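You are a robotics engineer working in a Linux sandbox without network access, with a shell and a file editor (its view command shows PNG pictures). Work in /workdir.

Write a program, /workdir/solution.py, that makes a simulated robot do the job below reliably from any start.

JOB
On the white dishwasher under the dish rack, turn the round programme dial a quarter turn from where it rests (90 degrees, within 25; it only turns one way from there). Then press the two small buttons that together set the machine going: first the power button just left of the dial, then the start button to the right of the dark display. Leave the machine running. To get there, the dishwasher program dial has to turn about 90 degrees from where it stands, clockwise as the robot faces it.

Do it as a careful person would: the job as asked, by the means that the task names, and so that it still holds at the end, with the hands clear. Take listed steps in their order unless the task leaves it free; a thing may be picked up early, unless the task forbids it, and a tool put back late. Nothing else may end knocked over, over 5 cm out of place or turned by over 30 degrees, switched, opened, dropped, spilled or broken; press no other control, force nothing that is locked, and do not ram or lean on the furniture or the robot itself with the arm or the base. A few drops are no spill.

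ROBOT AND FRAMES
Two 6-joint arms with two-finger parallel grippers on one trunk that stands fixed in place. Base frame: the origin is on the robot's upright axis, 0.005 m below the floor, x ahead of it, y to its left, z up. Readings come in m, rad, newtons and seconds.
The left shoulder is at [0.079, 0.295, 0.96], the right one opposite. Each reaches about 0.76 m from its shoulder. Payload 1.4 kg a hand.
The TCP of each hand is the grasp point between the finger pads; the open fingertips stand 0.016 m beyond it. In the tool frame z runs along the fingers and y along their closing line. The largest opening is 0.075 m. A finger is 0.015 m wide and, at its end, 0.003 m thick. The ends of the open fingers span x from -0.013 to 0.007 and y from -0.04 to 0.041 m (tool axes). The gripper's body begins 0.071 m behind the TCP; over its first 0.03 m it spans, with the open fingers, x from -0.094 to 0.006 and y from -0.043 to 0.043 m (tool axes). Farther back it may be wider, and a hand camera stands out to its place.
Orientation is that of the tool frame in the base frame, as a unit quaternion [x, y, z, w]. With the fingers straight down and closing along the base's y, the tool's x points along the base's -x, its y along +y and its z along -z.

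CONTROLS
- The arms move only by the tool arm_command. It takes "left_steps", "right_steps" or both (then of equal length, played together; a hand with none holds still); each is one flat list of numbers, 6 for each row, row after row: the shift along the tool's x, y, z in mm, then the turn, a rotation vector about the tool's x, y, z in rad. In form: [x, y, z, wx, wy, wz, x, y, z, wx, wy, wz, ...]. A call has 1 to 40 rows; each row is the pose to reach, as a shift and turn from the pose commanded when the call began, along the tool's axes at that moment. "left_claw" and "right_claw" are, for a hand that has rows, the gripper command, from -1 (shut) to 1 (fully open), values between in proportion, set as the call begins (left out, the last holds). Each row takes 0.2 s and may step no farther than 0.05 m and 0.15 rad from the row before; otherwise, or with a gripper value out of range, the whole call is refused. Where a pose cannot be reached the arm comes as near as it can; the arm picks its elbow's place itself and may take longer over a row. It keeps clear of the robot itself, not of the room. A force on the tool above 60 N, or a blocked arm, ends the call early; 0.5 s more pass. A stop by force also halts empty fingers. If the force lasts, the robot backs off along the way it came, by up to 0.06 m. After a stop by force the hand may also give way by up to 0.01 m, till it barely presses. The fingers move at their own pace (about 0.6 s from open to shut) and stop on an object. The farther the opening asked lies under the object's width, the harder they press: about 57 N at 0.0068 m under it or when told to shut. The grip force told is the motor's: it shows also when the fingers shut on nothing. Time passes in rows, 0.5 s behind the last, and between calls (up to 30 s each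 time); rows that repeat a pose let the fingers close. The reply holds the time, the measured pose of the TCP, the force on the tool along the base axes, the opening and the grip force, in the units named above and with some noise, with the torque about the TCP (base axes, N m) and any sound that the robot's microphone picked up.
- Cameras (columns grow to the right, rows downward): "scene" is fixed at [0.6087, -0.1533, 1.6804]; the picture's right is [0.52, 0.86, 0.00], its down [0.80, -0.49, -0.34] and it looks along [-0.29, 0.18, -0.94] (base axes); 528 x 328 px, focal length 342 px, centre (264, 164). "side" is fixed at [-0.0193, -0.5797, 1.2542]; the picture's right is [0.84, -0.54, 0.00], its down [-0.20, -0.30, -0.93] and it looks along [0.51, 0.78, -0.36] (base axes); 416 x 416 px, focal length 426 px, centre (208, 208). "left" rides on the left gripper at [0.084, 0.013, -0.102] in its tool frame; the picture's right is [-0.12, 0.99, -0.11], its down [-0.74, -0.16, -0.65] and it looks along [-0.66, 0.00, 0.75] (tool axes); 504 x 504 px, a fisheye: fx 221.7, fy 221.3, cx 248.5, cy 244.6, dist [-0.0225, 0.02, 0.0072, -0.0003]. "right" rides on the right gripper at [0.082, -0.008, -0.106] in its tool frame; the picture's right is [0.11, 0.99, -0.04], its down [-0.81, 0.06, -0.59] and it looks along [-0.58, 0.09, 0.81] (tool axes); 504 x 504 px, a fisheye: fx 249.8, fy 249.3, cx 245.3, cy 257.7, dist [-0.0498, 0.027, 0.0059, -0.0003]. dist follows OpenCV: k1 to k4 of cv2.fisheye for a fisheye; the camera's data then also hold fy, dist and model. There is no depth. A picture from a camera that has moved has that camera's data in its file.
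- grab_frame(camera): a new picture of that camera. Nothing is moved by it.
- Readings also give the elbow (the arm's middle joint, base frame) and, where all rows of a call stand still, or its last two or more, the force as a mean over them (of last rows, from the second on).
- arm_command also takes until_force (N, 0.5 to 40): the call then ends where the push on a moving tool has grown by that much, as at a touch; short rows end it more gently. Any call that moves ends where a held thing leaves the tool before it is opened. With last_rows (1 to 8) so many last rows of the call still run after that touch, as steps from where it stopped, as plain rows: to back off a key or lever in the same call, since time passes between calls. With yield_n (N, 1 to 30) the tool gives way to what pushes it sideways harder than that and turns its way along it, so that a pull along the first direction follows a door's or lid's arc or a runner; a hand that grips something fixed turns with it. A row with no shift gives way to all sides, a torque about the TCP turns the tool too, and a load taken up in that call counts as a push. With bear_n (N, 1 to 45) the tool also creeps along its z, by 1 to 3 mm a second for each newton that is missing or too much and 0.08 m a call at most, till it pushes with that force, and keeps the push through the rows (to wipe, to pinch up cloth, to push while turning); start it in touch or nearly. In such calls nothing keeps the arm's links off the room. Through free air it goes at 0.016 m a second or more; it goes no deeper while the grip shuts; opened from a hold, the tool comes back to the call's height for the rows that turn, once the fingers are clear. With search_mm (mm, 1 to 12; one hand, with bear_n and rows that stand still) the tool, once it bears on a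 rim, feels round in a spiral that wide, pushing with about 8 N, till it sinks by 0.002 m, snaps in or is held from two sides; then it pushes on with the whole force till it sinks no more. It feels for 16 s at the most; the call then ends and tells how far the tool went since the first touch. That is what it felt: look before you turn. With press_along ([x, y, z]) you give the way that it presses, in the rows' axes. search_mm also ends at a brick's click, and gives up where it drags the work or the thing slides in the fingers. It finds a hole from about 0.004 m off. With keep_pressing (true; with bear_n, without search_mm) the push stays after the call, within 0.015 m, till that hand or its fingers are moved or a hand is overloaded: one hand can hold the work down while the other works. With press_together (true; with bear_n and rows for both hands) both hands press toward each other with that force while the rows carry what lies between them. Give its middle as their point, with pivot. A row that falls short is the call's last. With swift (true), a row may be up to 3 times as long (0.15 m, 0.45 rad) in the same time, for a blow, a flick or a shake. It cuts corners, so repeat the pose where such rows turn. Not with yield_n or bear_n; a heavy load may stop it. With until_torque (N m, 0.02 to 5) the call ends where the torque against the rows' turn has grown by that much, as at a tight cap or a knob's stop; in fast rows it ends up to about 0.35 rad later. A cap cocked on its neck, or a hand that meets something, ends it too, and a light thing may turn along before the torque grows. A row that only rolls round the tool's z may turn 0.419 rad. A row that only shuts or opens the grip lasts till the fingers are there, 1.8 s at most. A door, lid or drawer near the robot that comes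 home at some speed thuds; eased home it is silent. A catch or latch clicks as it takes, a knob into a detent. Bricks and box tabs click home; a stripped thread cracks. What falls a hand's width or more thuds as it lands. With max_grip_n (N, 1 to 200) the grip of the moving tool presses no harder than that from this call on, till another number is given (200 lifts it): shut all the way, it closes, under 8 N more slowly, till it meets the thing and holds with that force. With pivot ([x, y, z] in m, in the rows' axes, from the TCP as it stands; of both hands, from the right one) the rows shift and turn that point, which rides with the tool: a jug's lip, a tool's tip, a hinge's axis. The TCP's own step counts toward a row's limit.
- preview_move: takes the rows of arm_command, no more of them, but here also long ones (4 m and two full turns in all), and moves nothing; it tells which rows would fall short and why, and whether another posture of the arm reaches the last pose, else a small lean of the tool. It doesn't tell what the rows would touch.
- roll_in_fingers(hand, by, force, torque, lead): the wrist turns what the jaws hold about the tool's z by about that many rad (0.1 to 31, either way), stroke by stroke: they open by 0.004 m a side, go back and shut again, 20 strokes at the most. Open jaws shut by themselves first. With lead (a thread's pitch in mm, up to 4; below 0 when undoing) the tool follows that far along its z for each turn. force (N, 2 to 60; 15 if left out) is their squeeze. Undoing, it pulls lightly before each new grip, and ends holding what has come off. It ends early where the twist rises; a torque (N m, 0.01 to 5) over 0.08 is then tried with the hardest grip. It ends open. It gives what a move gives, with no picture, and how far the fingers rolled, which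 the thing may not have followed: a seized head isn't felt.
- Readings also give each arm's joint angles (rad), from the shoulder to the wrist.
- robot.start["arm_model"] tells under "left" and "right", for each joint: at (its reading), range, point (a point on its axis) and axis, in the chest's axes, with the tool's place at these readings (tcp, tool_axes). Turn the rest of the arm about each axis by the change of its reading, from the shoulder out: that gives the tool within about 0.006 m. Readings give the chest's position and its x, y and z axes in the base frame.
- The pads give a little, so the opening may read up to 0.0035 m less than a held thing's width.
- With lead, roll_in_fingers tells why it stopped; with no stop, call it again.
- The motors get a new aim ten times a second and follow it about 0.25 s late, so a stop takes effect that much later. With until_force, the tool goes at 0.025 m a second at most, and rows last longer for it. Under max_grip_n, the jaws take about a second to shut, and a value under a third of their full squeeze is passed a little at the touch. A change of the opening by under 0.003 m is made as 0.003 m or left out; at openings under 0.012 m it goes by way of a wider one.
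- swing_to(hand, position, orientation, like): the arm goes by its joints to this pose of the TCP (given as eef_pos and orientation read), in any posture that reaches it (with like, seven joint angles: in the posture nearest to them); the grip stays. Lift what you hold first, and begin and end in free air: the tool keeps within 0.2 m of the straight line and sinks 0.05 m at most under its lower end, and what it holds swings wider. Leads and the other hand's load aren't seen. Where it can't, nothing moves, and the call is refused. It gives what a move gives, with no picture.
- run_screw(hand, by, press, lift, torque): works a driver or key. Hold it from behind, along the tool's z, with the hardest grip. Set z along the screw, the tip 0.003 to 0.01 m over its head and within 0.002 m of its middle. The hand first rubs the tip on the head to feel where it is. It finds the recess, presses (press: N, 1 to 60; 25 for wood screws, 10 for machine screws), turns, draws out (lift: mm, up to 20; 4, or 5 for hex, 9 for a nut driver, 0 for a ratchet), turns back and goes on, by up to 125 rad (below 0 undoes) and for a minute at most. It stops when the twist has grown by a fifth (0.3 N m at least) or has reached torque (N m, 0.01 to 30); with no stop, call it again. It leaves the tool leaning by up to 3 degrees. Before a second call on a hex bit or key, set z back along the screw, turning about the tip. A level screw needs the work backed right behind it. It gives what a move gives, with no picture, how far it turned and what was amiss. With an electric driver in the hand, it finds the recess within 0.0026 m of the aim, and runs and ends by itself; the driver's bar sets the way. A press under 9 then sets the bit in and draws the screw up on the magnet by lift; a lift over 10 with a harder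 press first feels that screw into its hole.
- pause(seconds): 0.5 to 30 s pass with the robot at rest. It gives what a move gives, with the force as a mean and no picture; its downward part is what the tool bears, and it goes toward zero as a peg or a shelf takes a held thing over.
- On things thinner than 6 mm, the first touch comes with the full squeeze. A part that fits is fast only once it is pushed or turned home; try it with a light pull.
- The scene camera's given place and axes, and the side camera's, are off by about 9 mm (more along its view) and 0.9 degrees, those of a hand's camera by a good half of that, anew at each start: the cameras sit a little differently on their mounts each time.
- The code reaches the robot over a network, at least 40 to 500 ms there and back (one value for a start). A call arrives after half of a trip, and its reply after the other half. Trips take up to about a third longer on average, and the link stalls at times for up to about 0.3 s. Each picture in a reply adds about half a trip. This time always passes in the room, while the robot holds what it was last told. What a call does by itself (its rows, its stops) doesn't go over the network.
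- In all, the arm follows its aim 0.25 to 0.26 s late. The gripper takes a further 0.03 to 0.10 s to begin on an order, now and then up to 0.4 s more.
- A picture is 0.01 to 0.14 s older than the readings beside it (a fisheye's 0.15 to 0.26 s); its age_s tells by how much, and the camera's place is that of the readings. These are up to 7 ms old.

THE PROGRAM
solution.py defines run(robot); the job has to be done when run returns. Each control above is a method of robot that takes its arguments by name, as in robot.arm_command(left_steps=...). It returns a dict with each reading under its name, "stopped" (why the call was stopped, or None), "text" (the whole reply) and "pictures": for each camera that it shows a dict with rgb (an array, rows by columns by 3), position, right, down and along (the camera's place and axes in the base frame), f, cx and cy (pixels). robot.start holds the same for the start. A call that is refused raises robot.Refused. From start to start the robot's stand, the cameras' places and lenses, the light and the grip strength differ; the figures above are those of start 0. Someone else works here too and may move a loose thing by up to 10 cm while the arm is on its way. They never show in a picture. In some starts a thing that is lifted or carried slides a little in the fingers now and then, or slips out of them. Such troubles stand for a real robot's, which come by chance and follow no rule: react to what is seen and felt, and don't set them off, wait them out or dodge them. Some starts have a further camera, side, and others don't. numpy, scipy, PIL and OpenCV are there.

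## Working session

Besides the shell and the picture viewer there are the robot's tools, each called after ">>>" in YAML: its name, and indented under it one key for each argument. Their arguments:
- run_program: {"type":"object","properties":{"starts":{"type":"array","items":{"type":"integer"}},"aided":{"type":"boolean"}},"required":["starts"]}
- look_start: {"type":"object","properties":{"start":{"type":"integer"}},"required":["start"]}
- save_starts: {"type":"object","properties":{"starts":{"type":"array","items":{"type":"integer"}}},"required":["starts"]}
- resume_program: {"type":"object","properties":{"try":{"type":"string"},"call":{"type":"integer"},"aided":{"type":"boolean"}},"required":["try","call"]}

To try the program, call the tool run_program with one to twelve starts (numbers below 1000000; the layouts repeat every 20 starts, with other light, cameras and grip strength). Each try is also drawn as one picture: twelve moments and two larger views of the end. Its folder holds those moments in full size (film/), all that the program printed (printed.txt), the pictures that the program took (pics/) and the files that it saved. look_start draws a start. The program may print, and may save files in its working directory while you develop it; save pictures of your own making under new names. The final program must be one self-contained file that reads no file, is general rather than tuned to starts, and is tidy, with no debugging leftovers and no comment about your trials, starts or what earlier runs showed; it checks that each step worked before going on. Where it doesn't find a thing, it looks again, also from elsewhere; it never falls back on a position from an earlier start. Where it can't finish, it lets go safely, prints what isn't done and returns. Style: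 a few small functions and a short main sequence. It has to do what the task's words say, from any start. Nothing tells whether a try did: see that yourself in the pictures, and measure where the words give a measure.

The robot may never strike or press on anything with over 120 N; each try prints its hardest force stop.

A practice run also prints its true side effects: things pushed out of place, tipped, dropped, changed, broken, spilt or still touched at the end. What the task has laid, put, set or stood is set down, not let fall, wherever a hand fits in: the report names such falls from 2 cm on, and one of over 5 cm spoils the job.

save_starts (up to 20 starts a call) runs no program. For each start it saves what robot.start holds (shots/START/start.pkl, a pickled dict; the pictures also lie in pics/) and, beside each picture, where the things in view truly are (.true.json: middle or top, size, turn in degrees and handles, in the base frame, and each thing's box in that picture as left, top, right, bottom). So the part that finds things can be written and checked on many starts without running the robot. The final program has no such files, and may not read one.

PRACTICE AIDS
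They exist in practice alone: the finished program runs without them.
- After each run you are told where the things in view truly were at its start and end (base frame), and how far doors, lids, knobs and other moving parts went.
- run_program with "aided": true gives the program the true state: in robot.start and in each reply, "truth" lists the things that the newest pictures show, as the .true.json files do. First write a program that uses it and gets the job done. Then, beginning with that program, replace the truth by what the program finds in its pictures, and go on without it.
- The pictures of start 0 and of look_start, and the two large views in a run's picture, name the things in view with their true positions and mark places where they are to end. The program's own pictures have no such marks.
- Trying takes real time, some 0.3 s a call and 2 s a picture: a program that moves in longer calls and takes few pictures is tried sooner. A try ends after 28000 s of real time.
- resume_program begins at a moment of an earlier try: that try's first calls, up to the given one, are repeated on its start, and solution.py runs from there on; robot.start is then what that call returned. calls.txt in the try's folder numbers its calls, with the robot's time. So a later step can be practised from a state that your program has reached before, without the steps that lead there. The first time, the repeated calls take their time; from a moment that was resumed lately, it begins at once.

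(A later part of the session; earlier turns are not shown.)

View /workdir/my/all_scene.png

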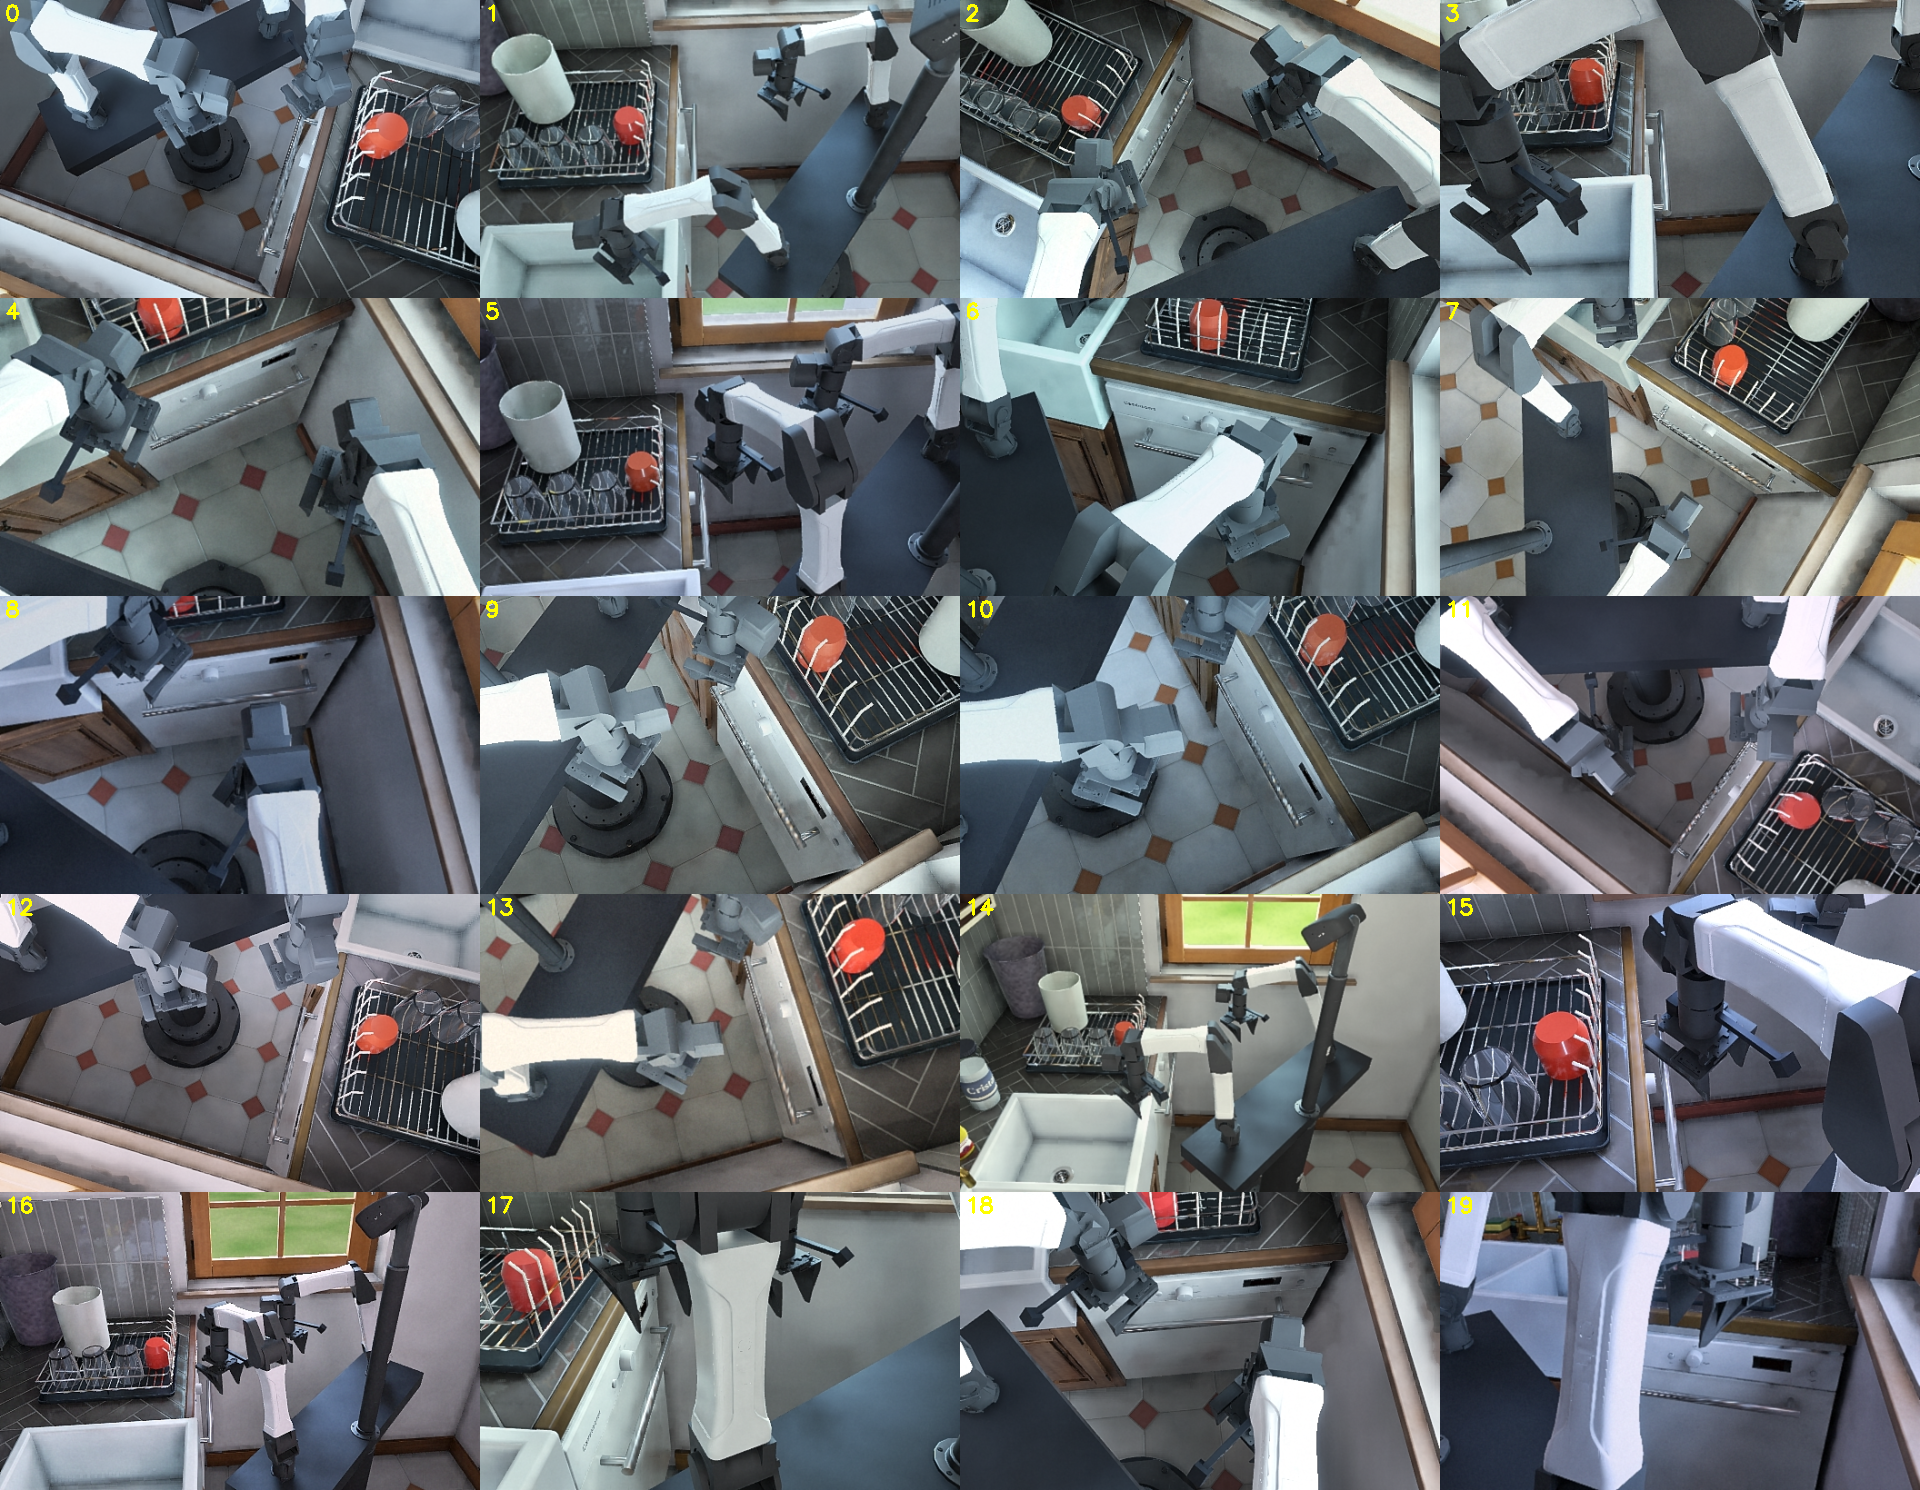

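View /workdir/my/all_side.png

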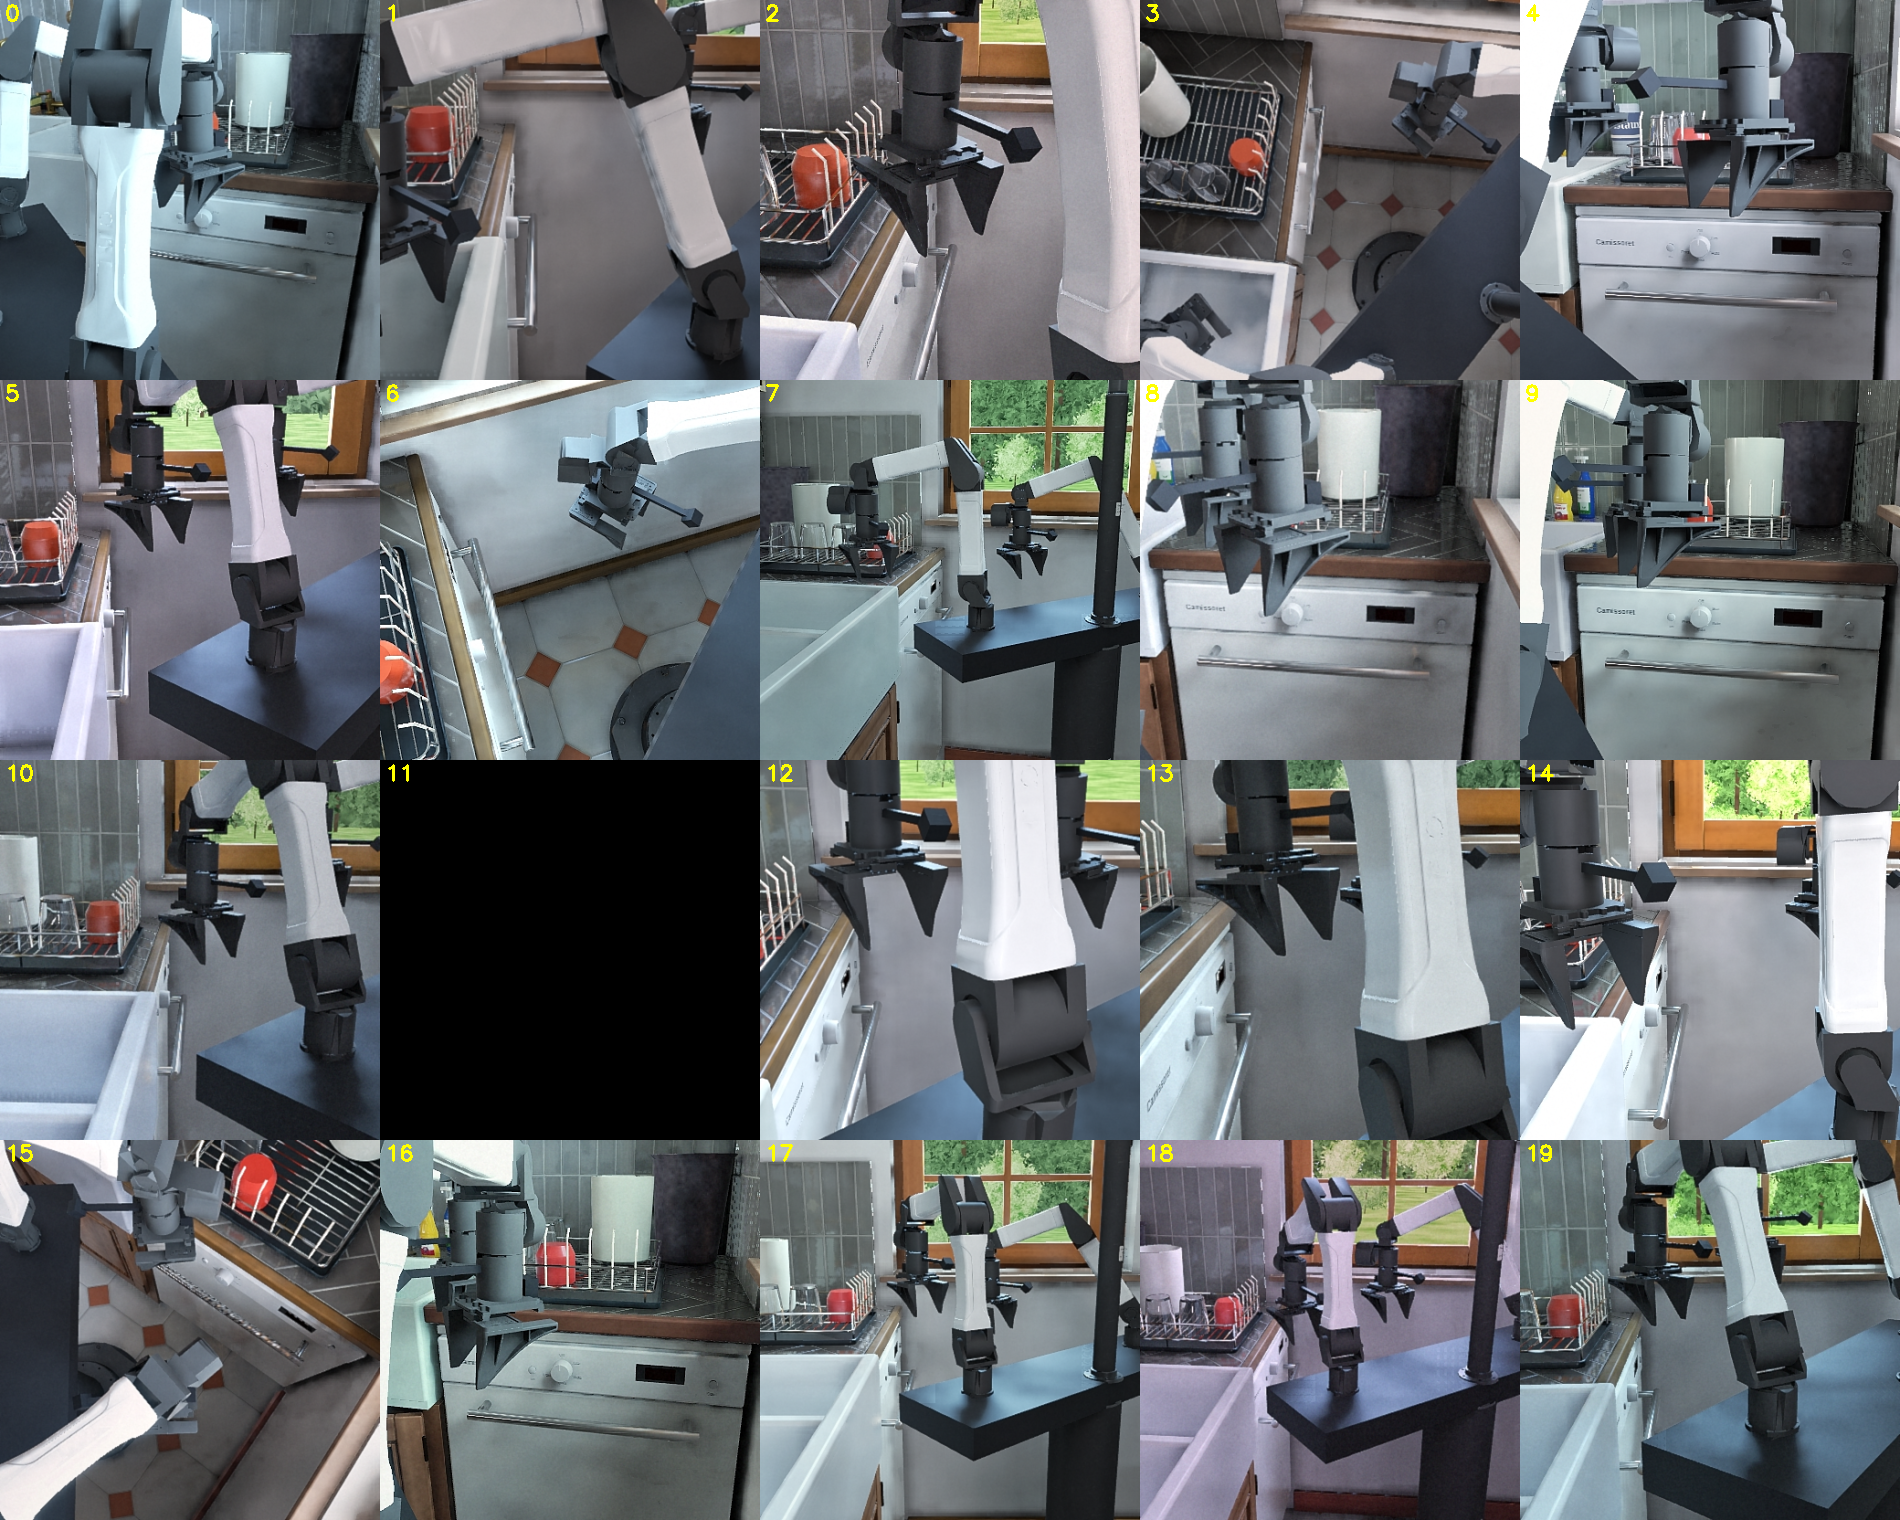

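View /workdir/my/all_right.png

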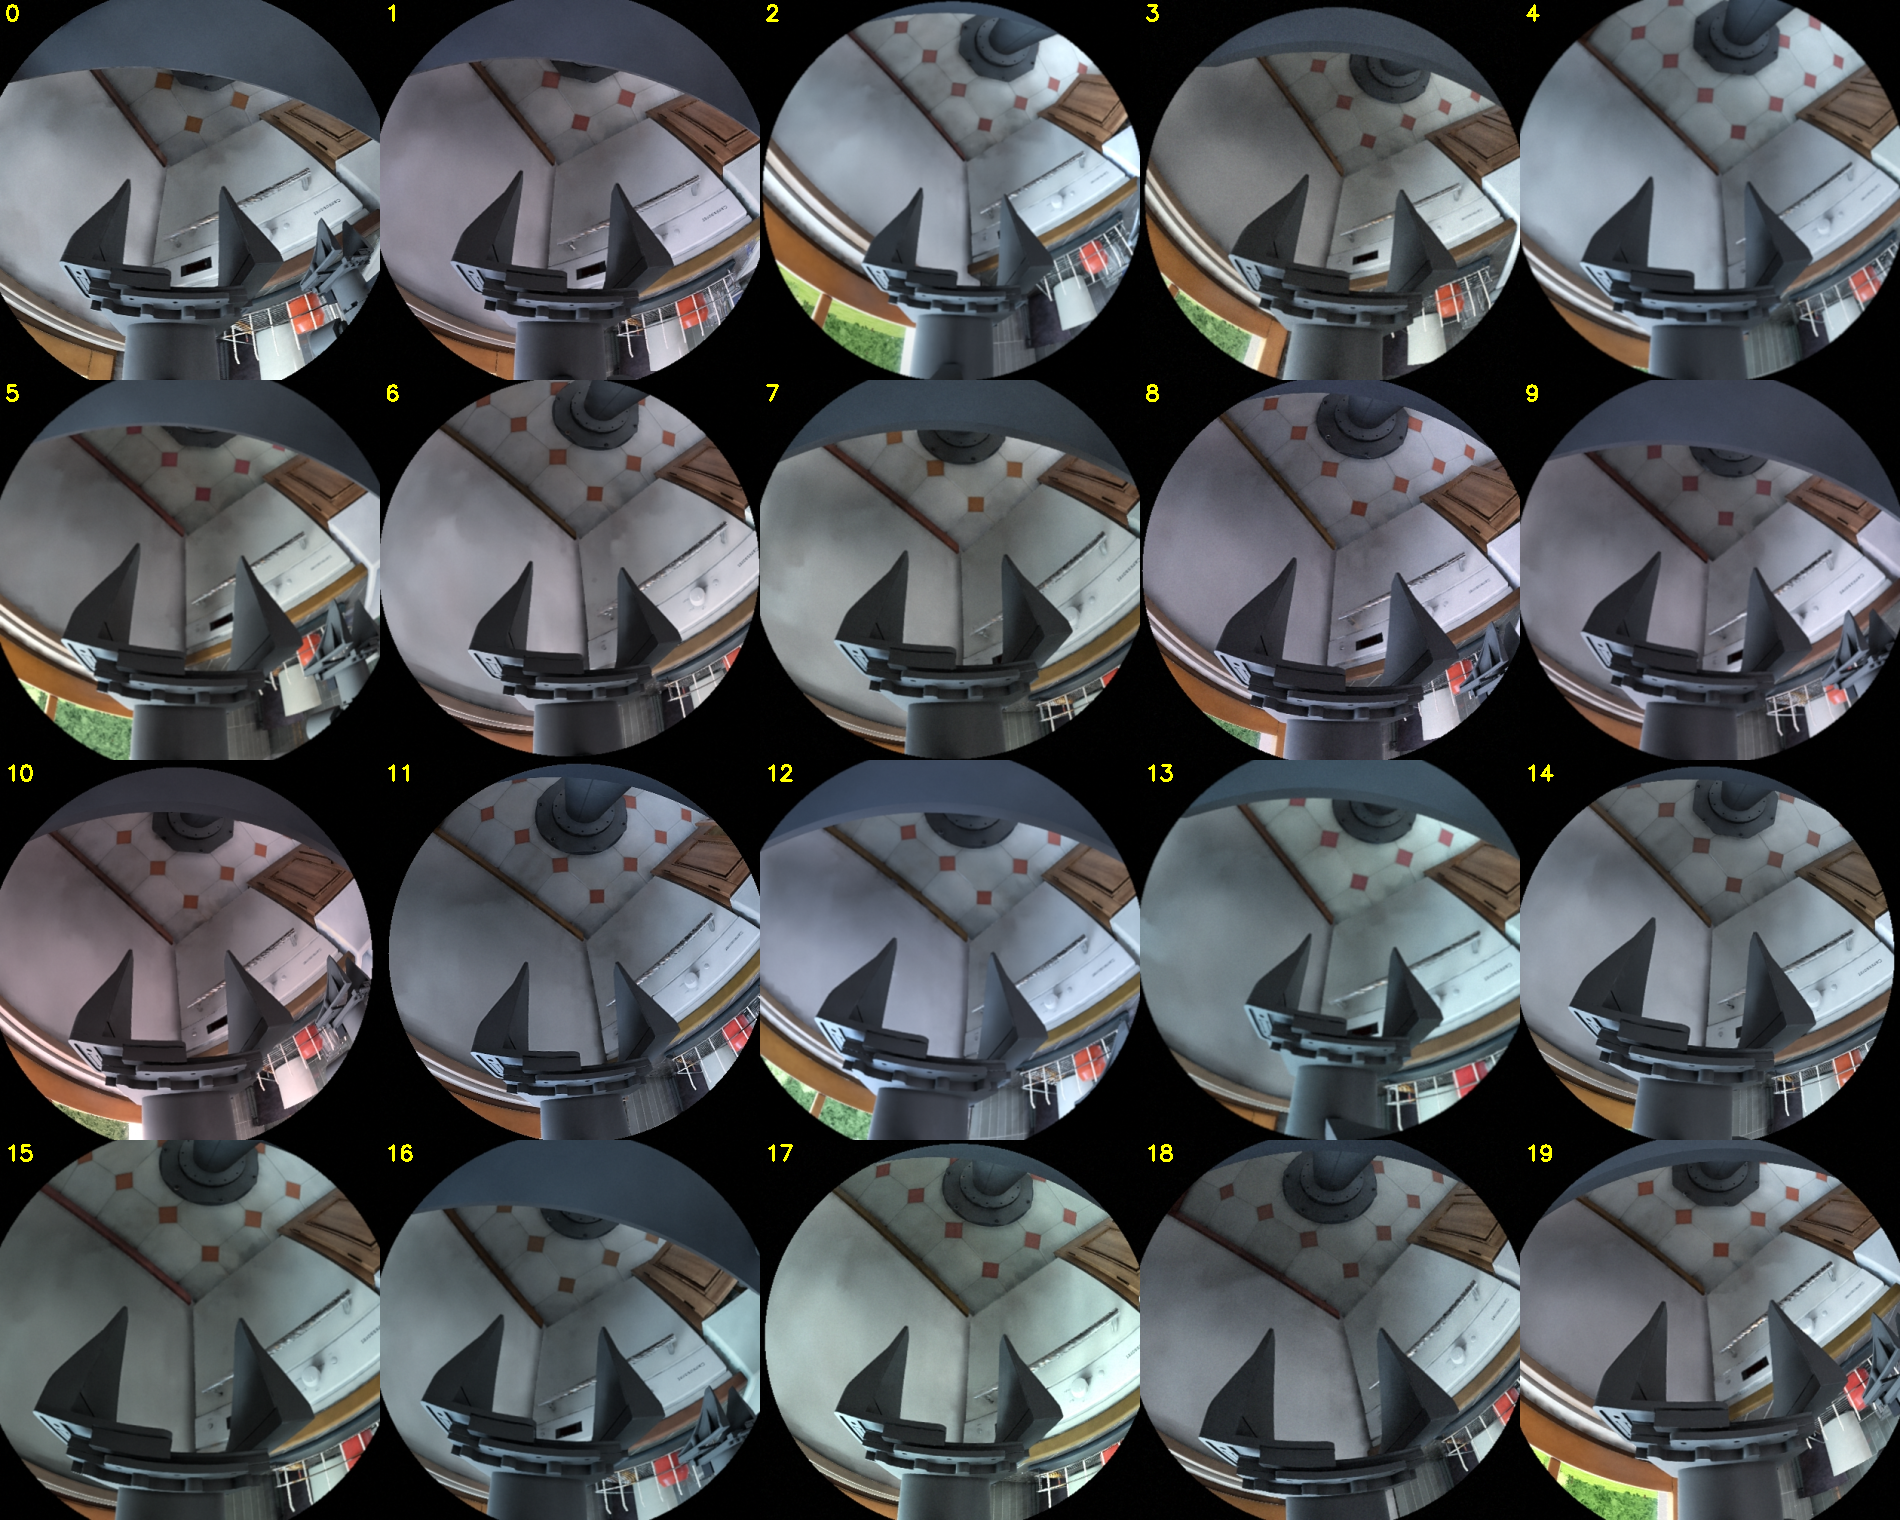

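```bash
cd /workdir && python3 -c "
import pickle,json,glob,numpy as np,cv2
ims=[]
for s in (4,9,8):
    d=pickle.load(open(f'shots/{s}/start.pkl','rb'))
    p=d['pictures']['side']
    ims.append(cv2.resize(p['rgb'][190:360,:,::-1],None,fx=3.5,fy=3.5,interpolation=cv2.INTER_CUBIC))
cv2.imwrite('my/z.png',np.vstack(ims))
ims=[]
for s in (2,12,4,13):
    d=pickle.load(open(f'shots/{s}/start.pkl','rb'))
    p=d['pictures']['side']
    ims.append(cv2.resize(p['rgb'][:,:,::-1],None,fx=2,fy=2,interpolation=cv2.INTER_CUBIC))
cv2.imwrite('my/z2.png',np.vstack([np.hstack(ims[:2]),np.hstack(ims[2:])]))
"
```

```text
(no output)
```

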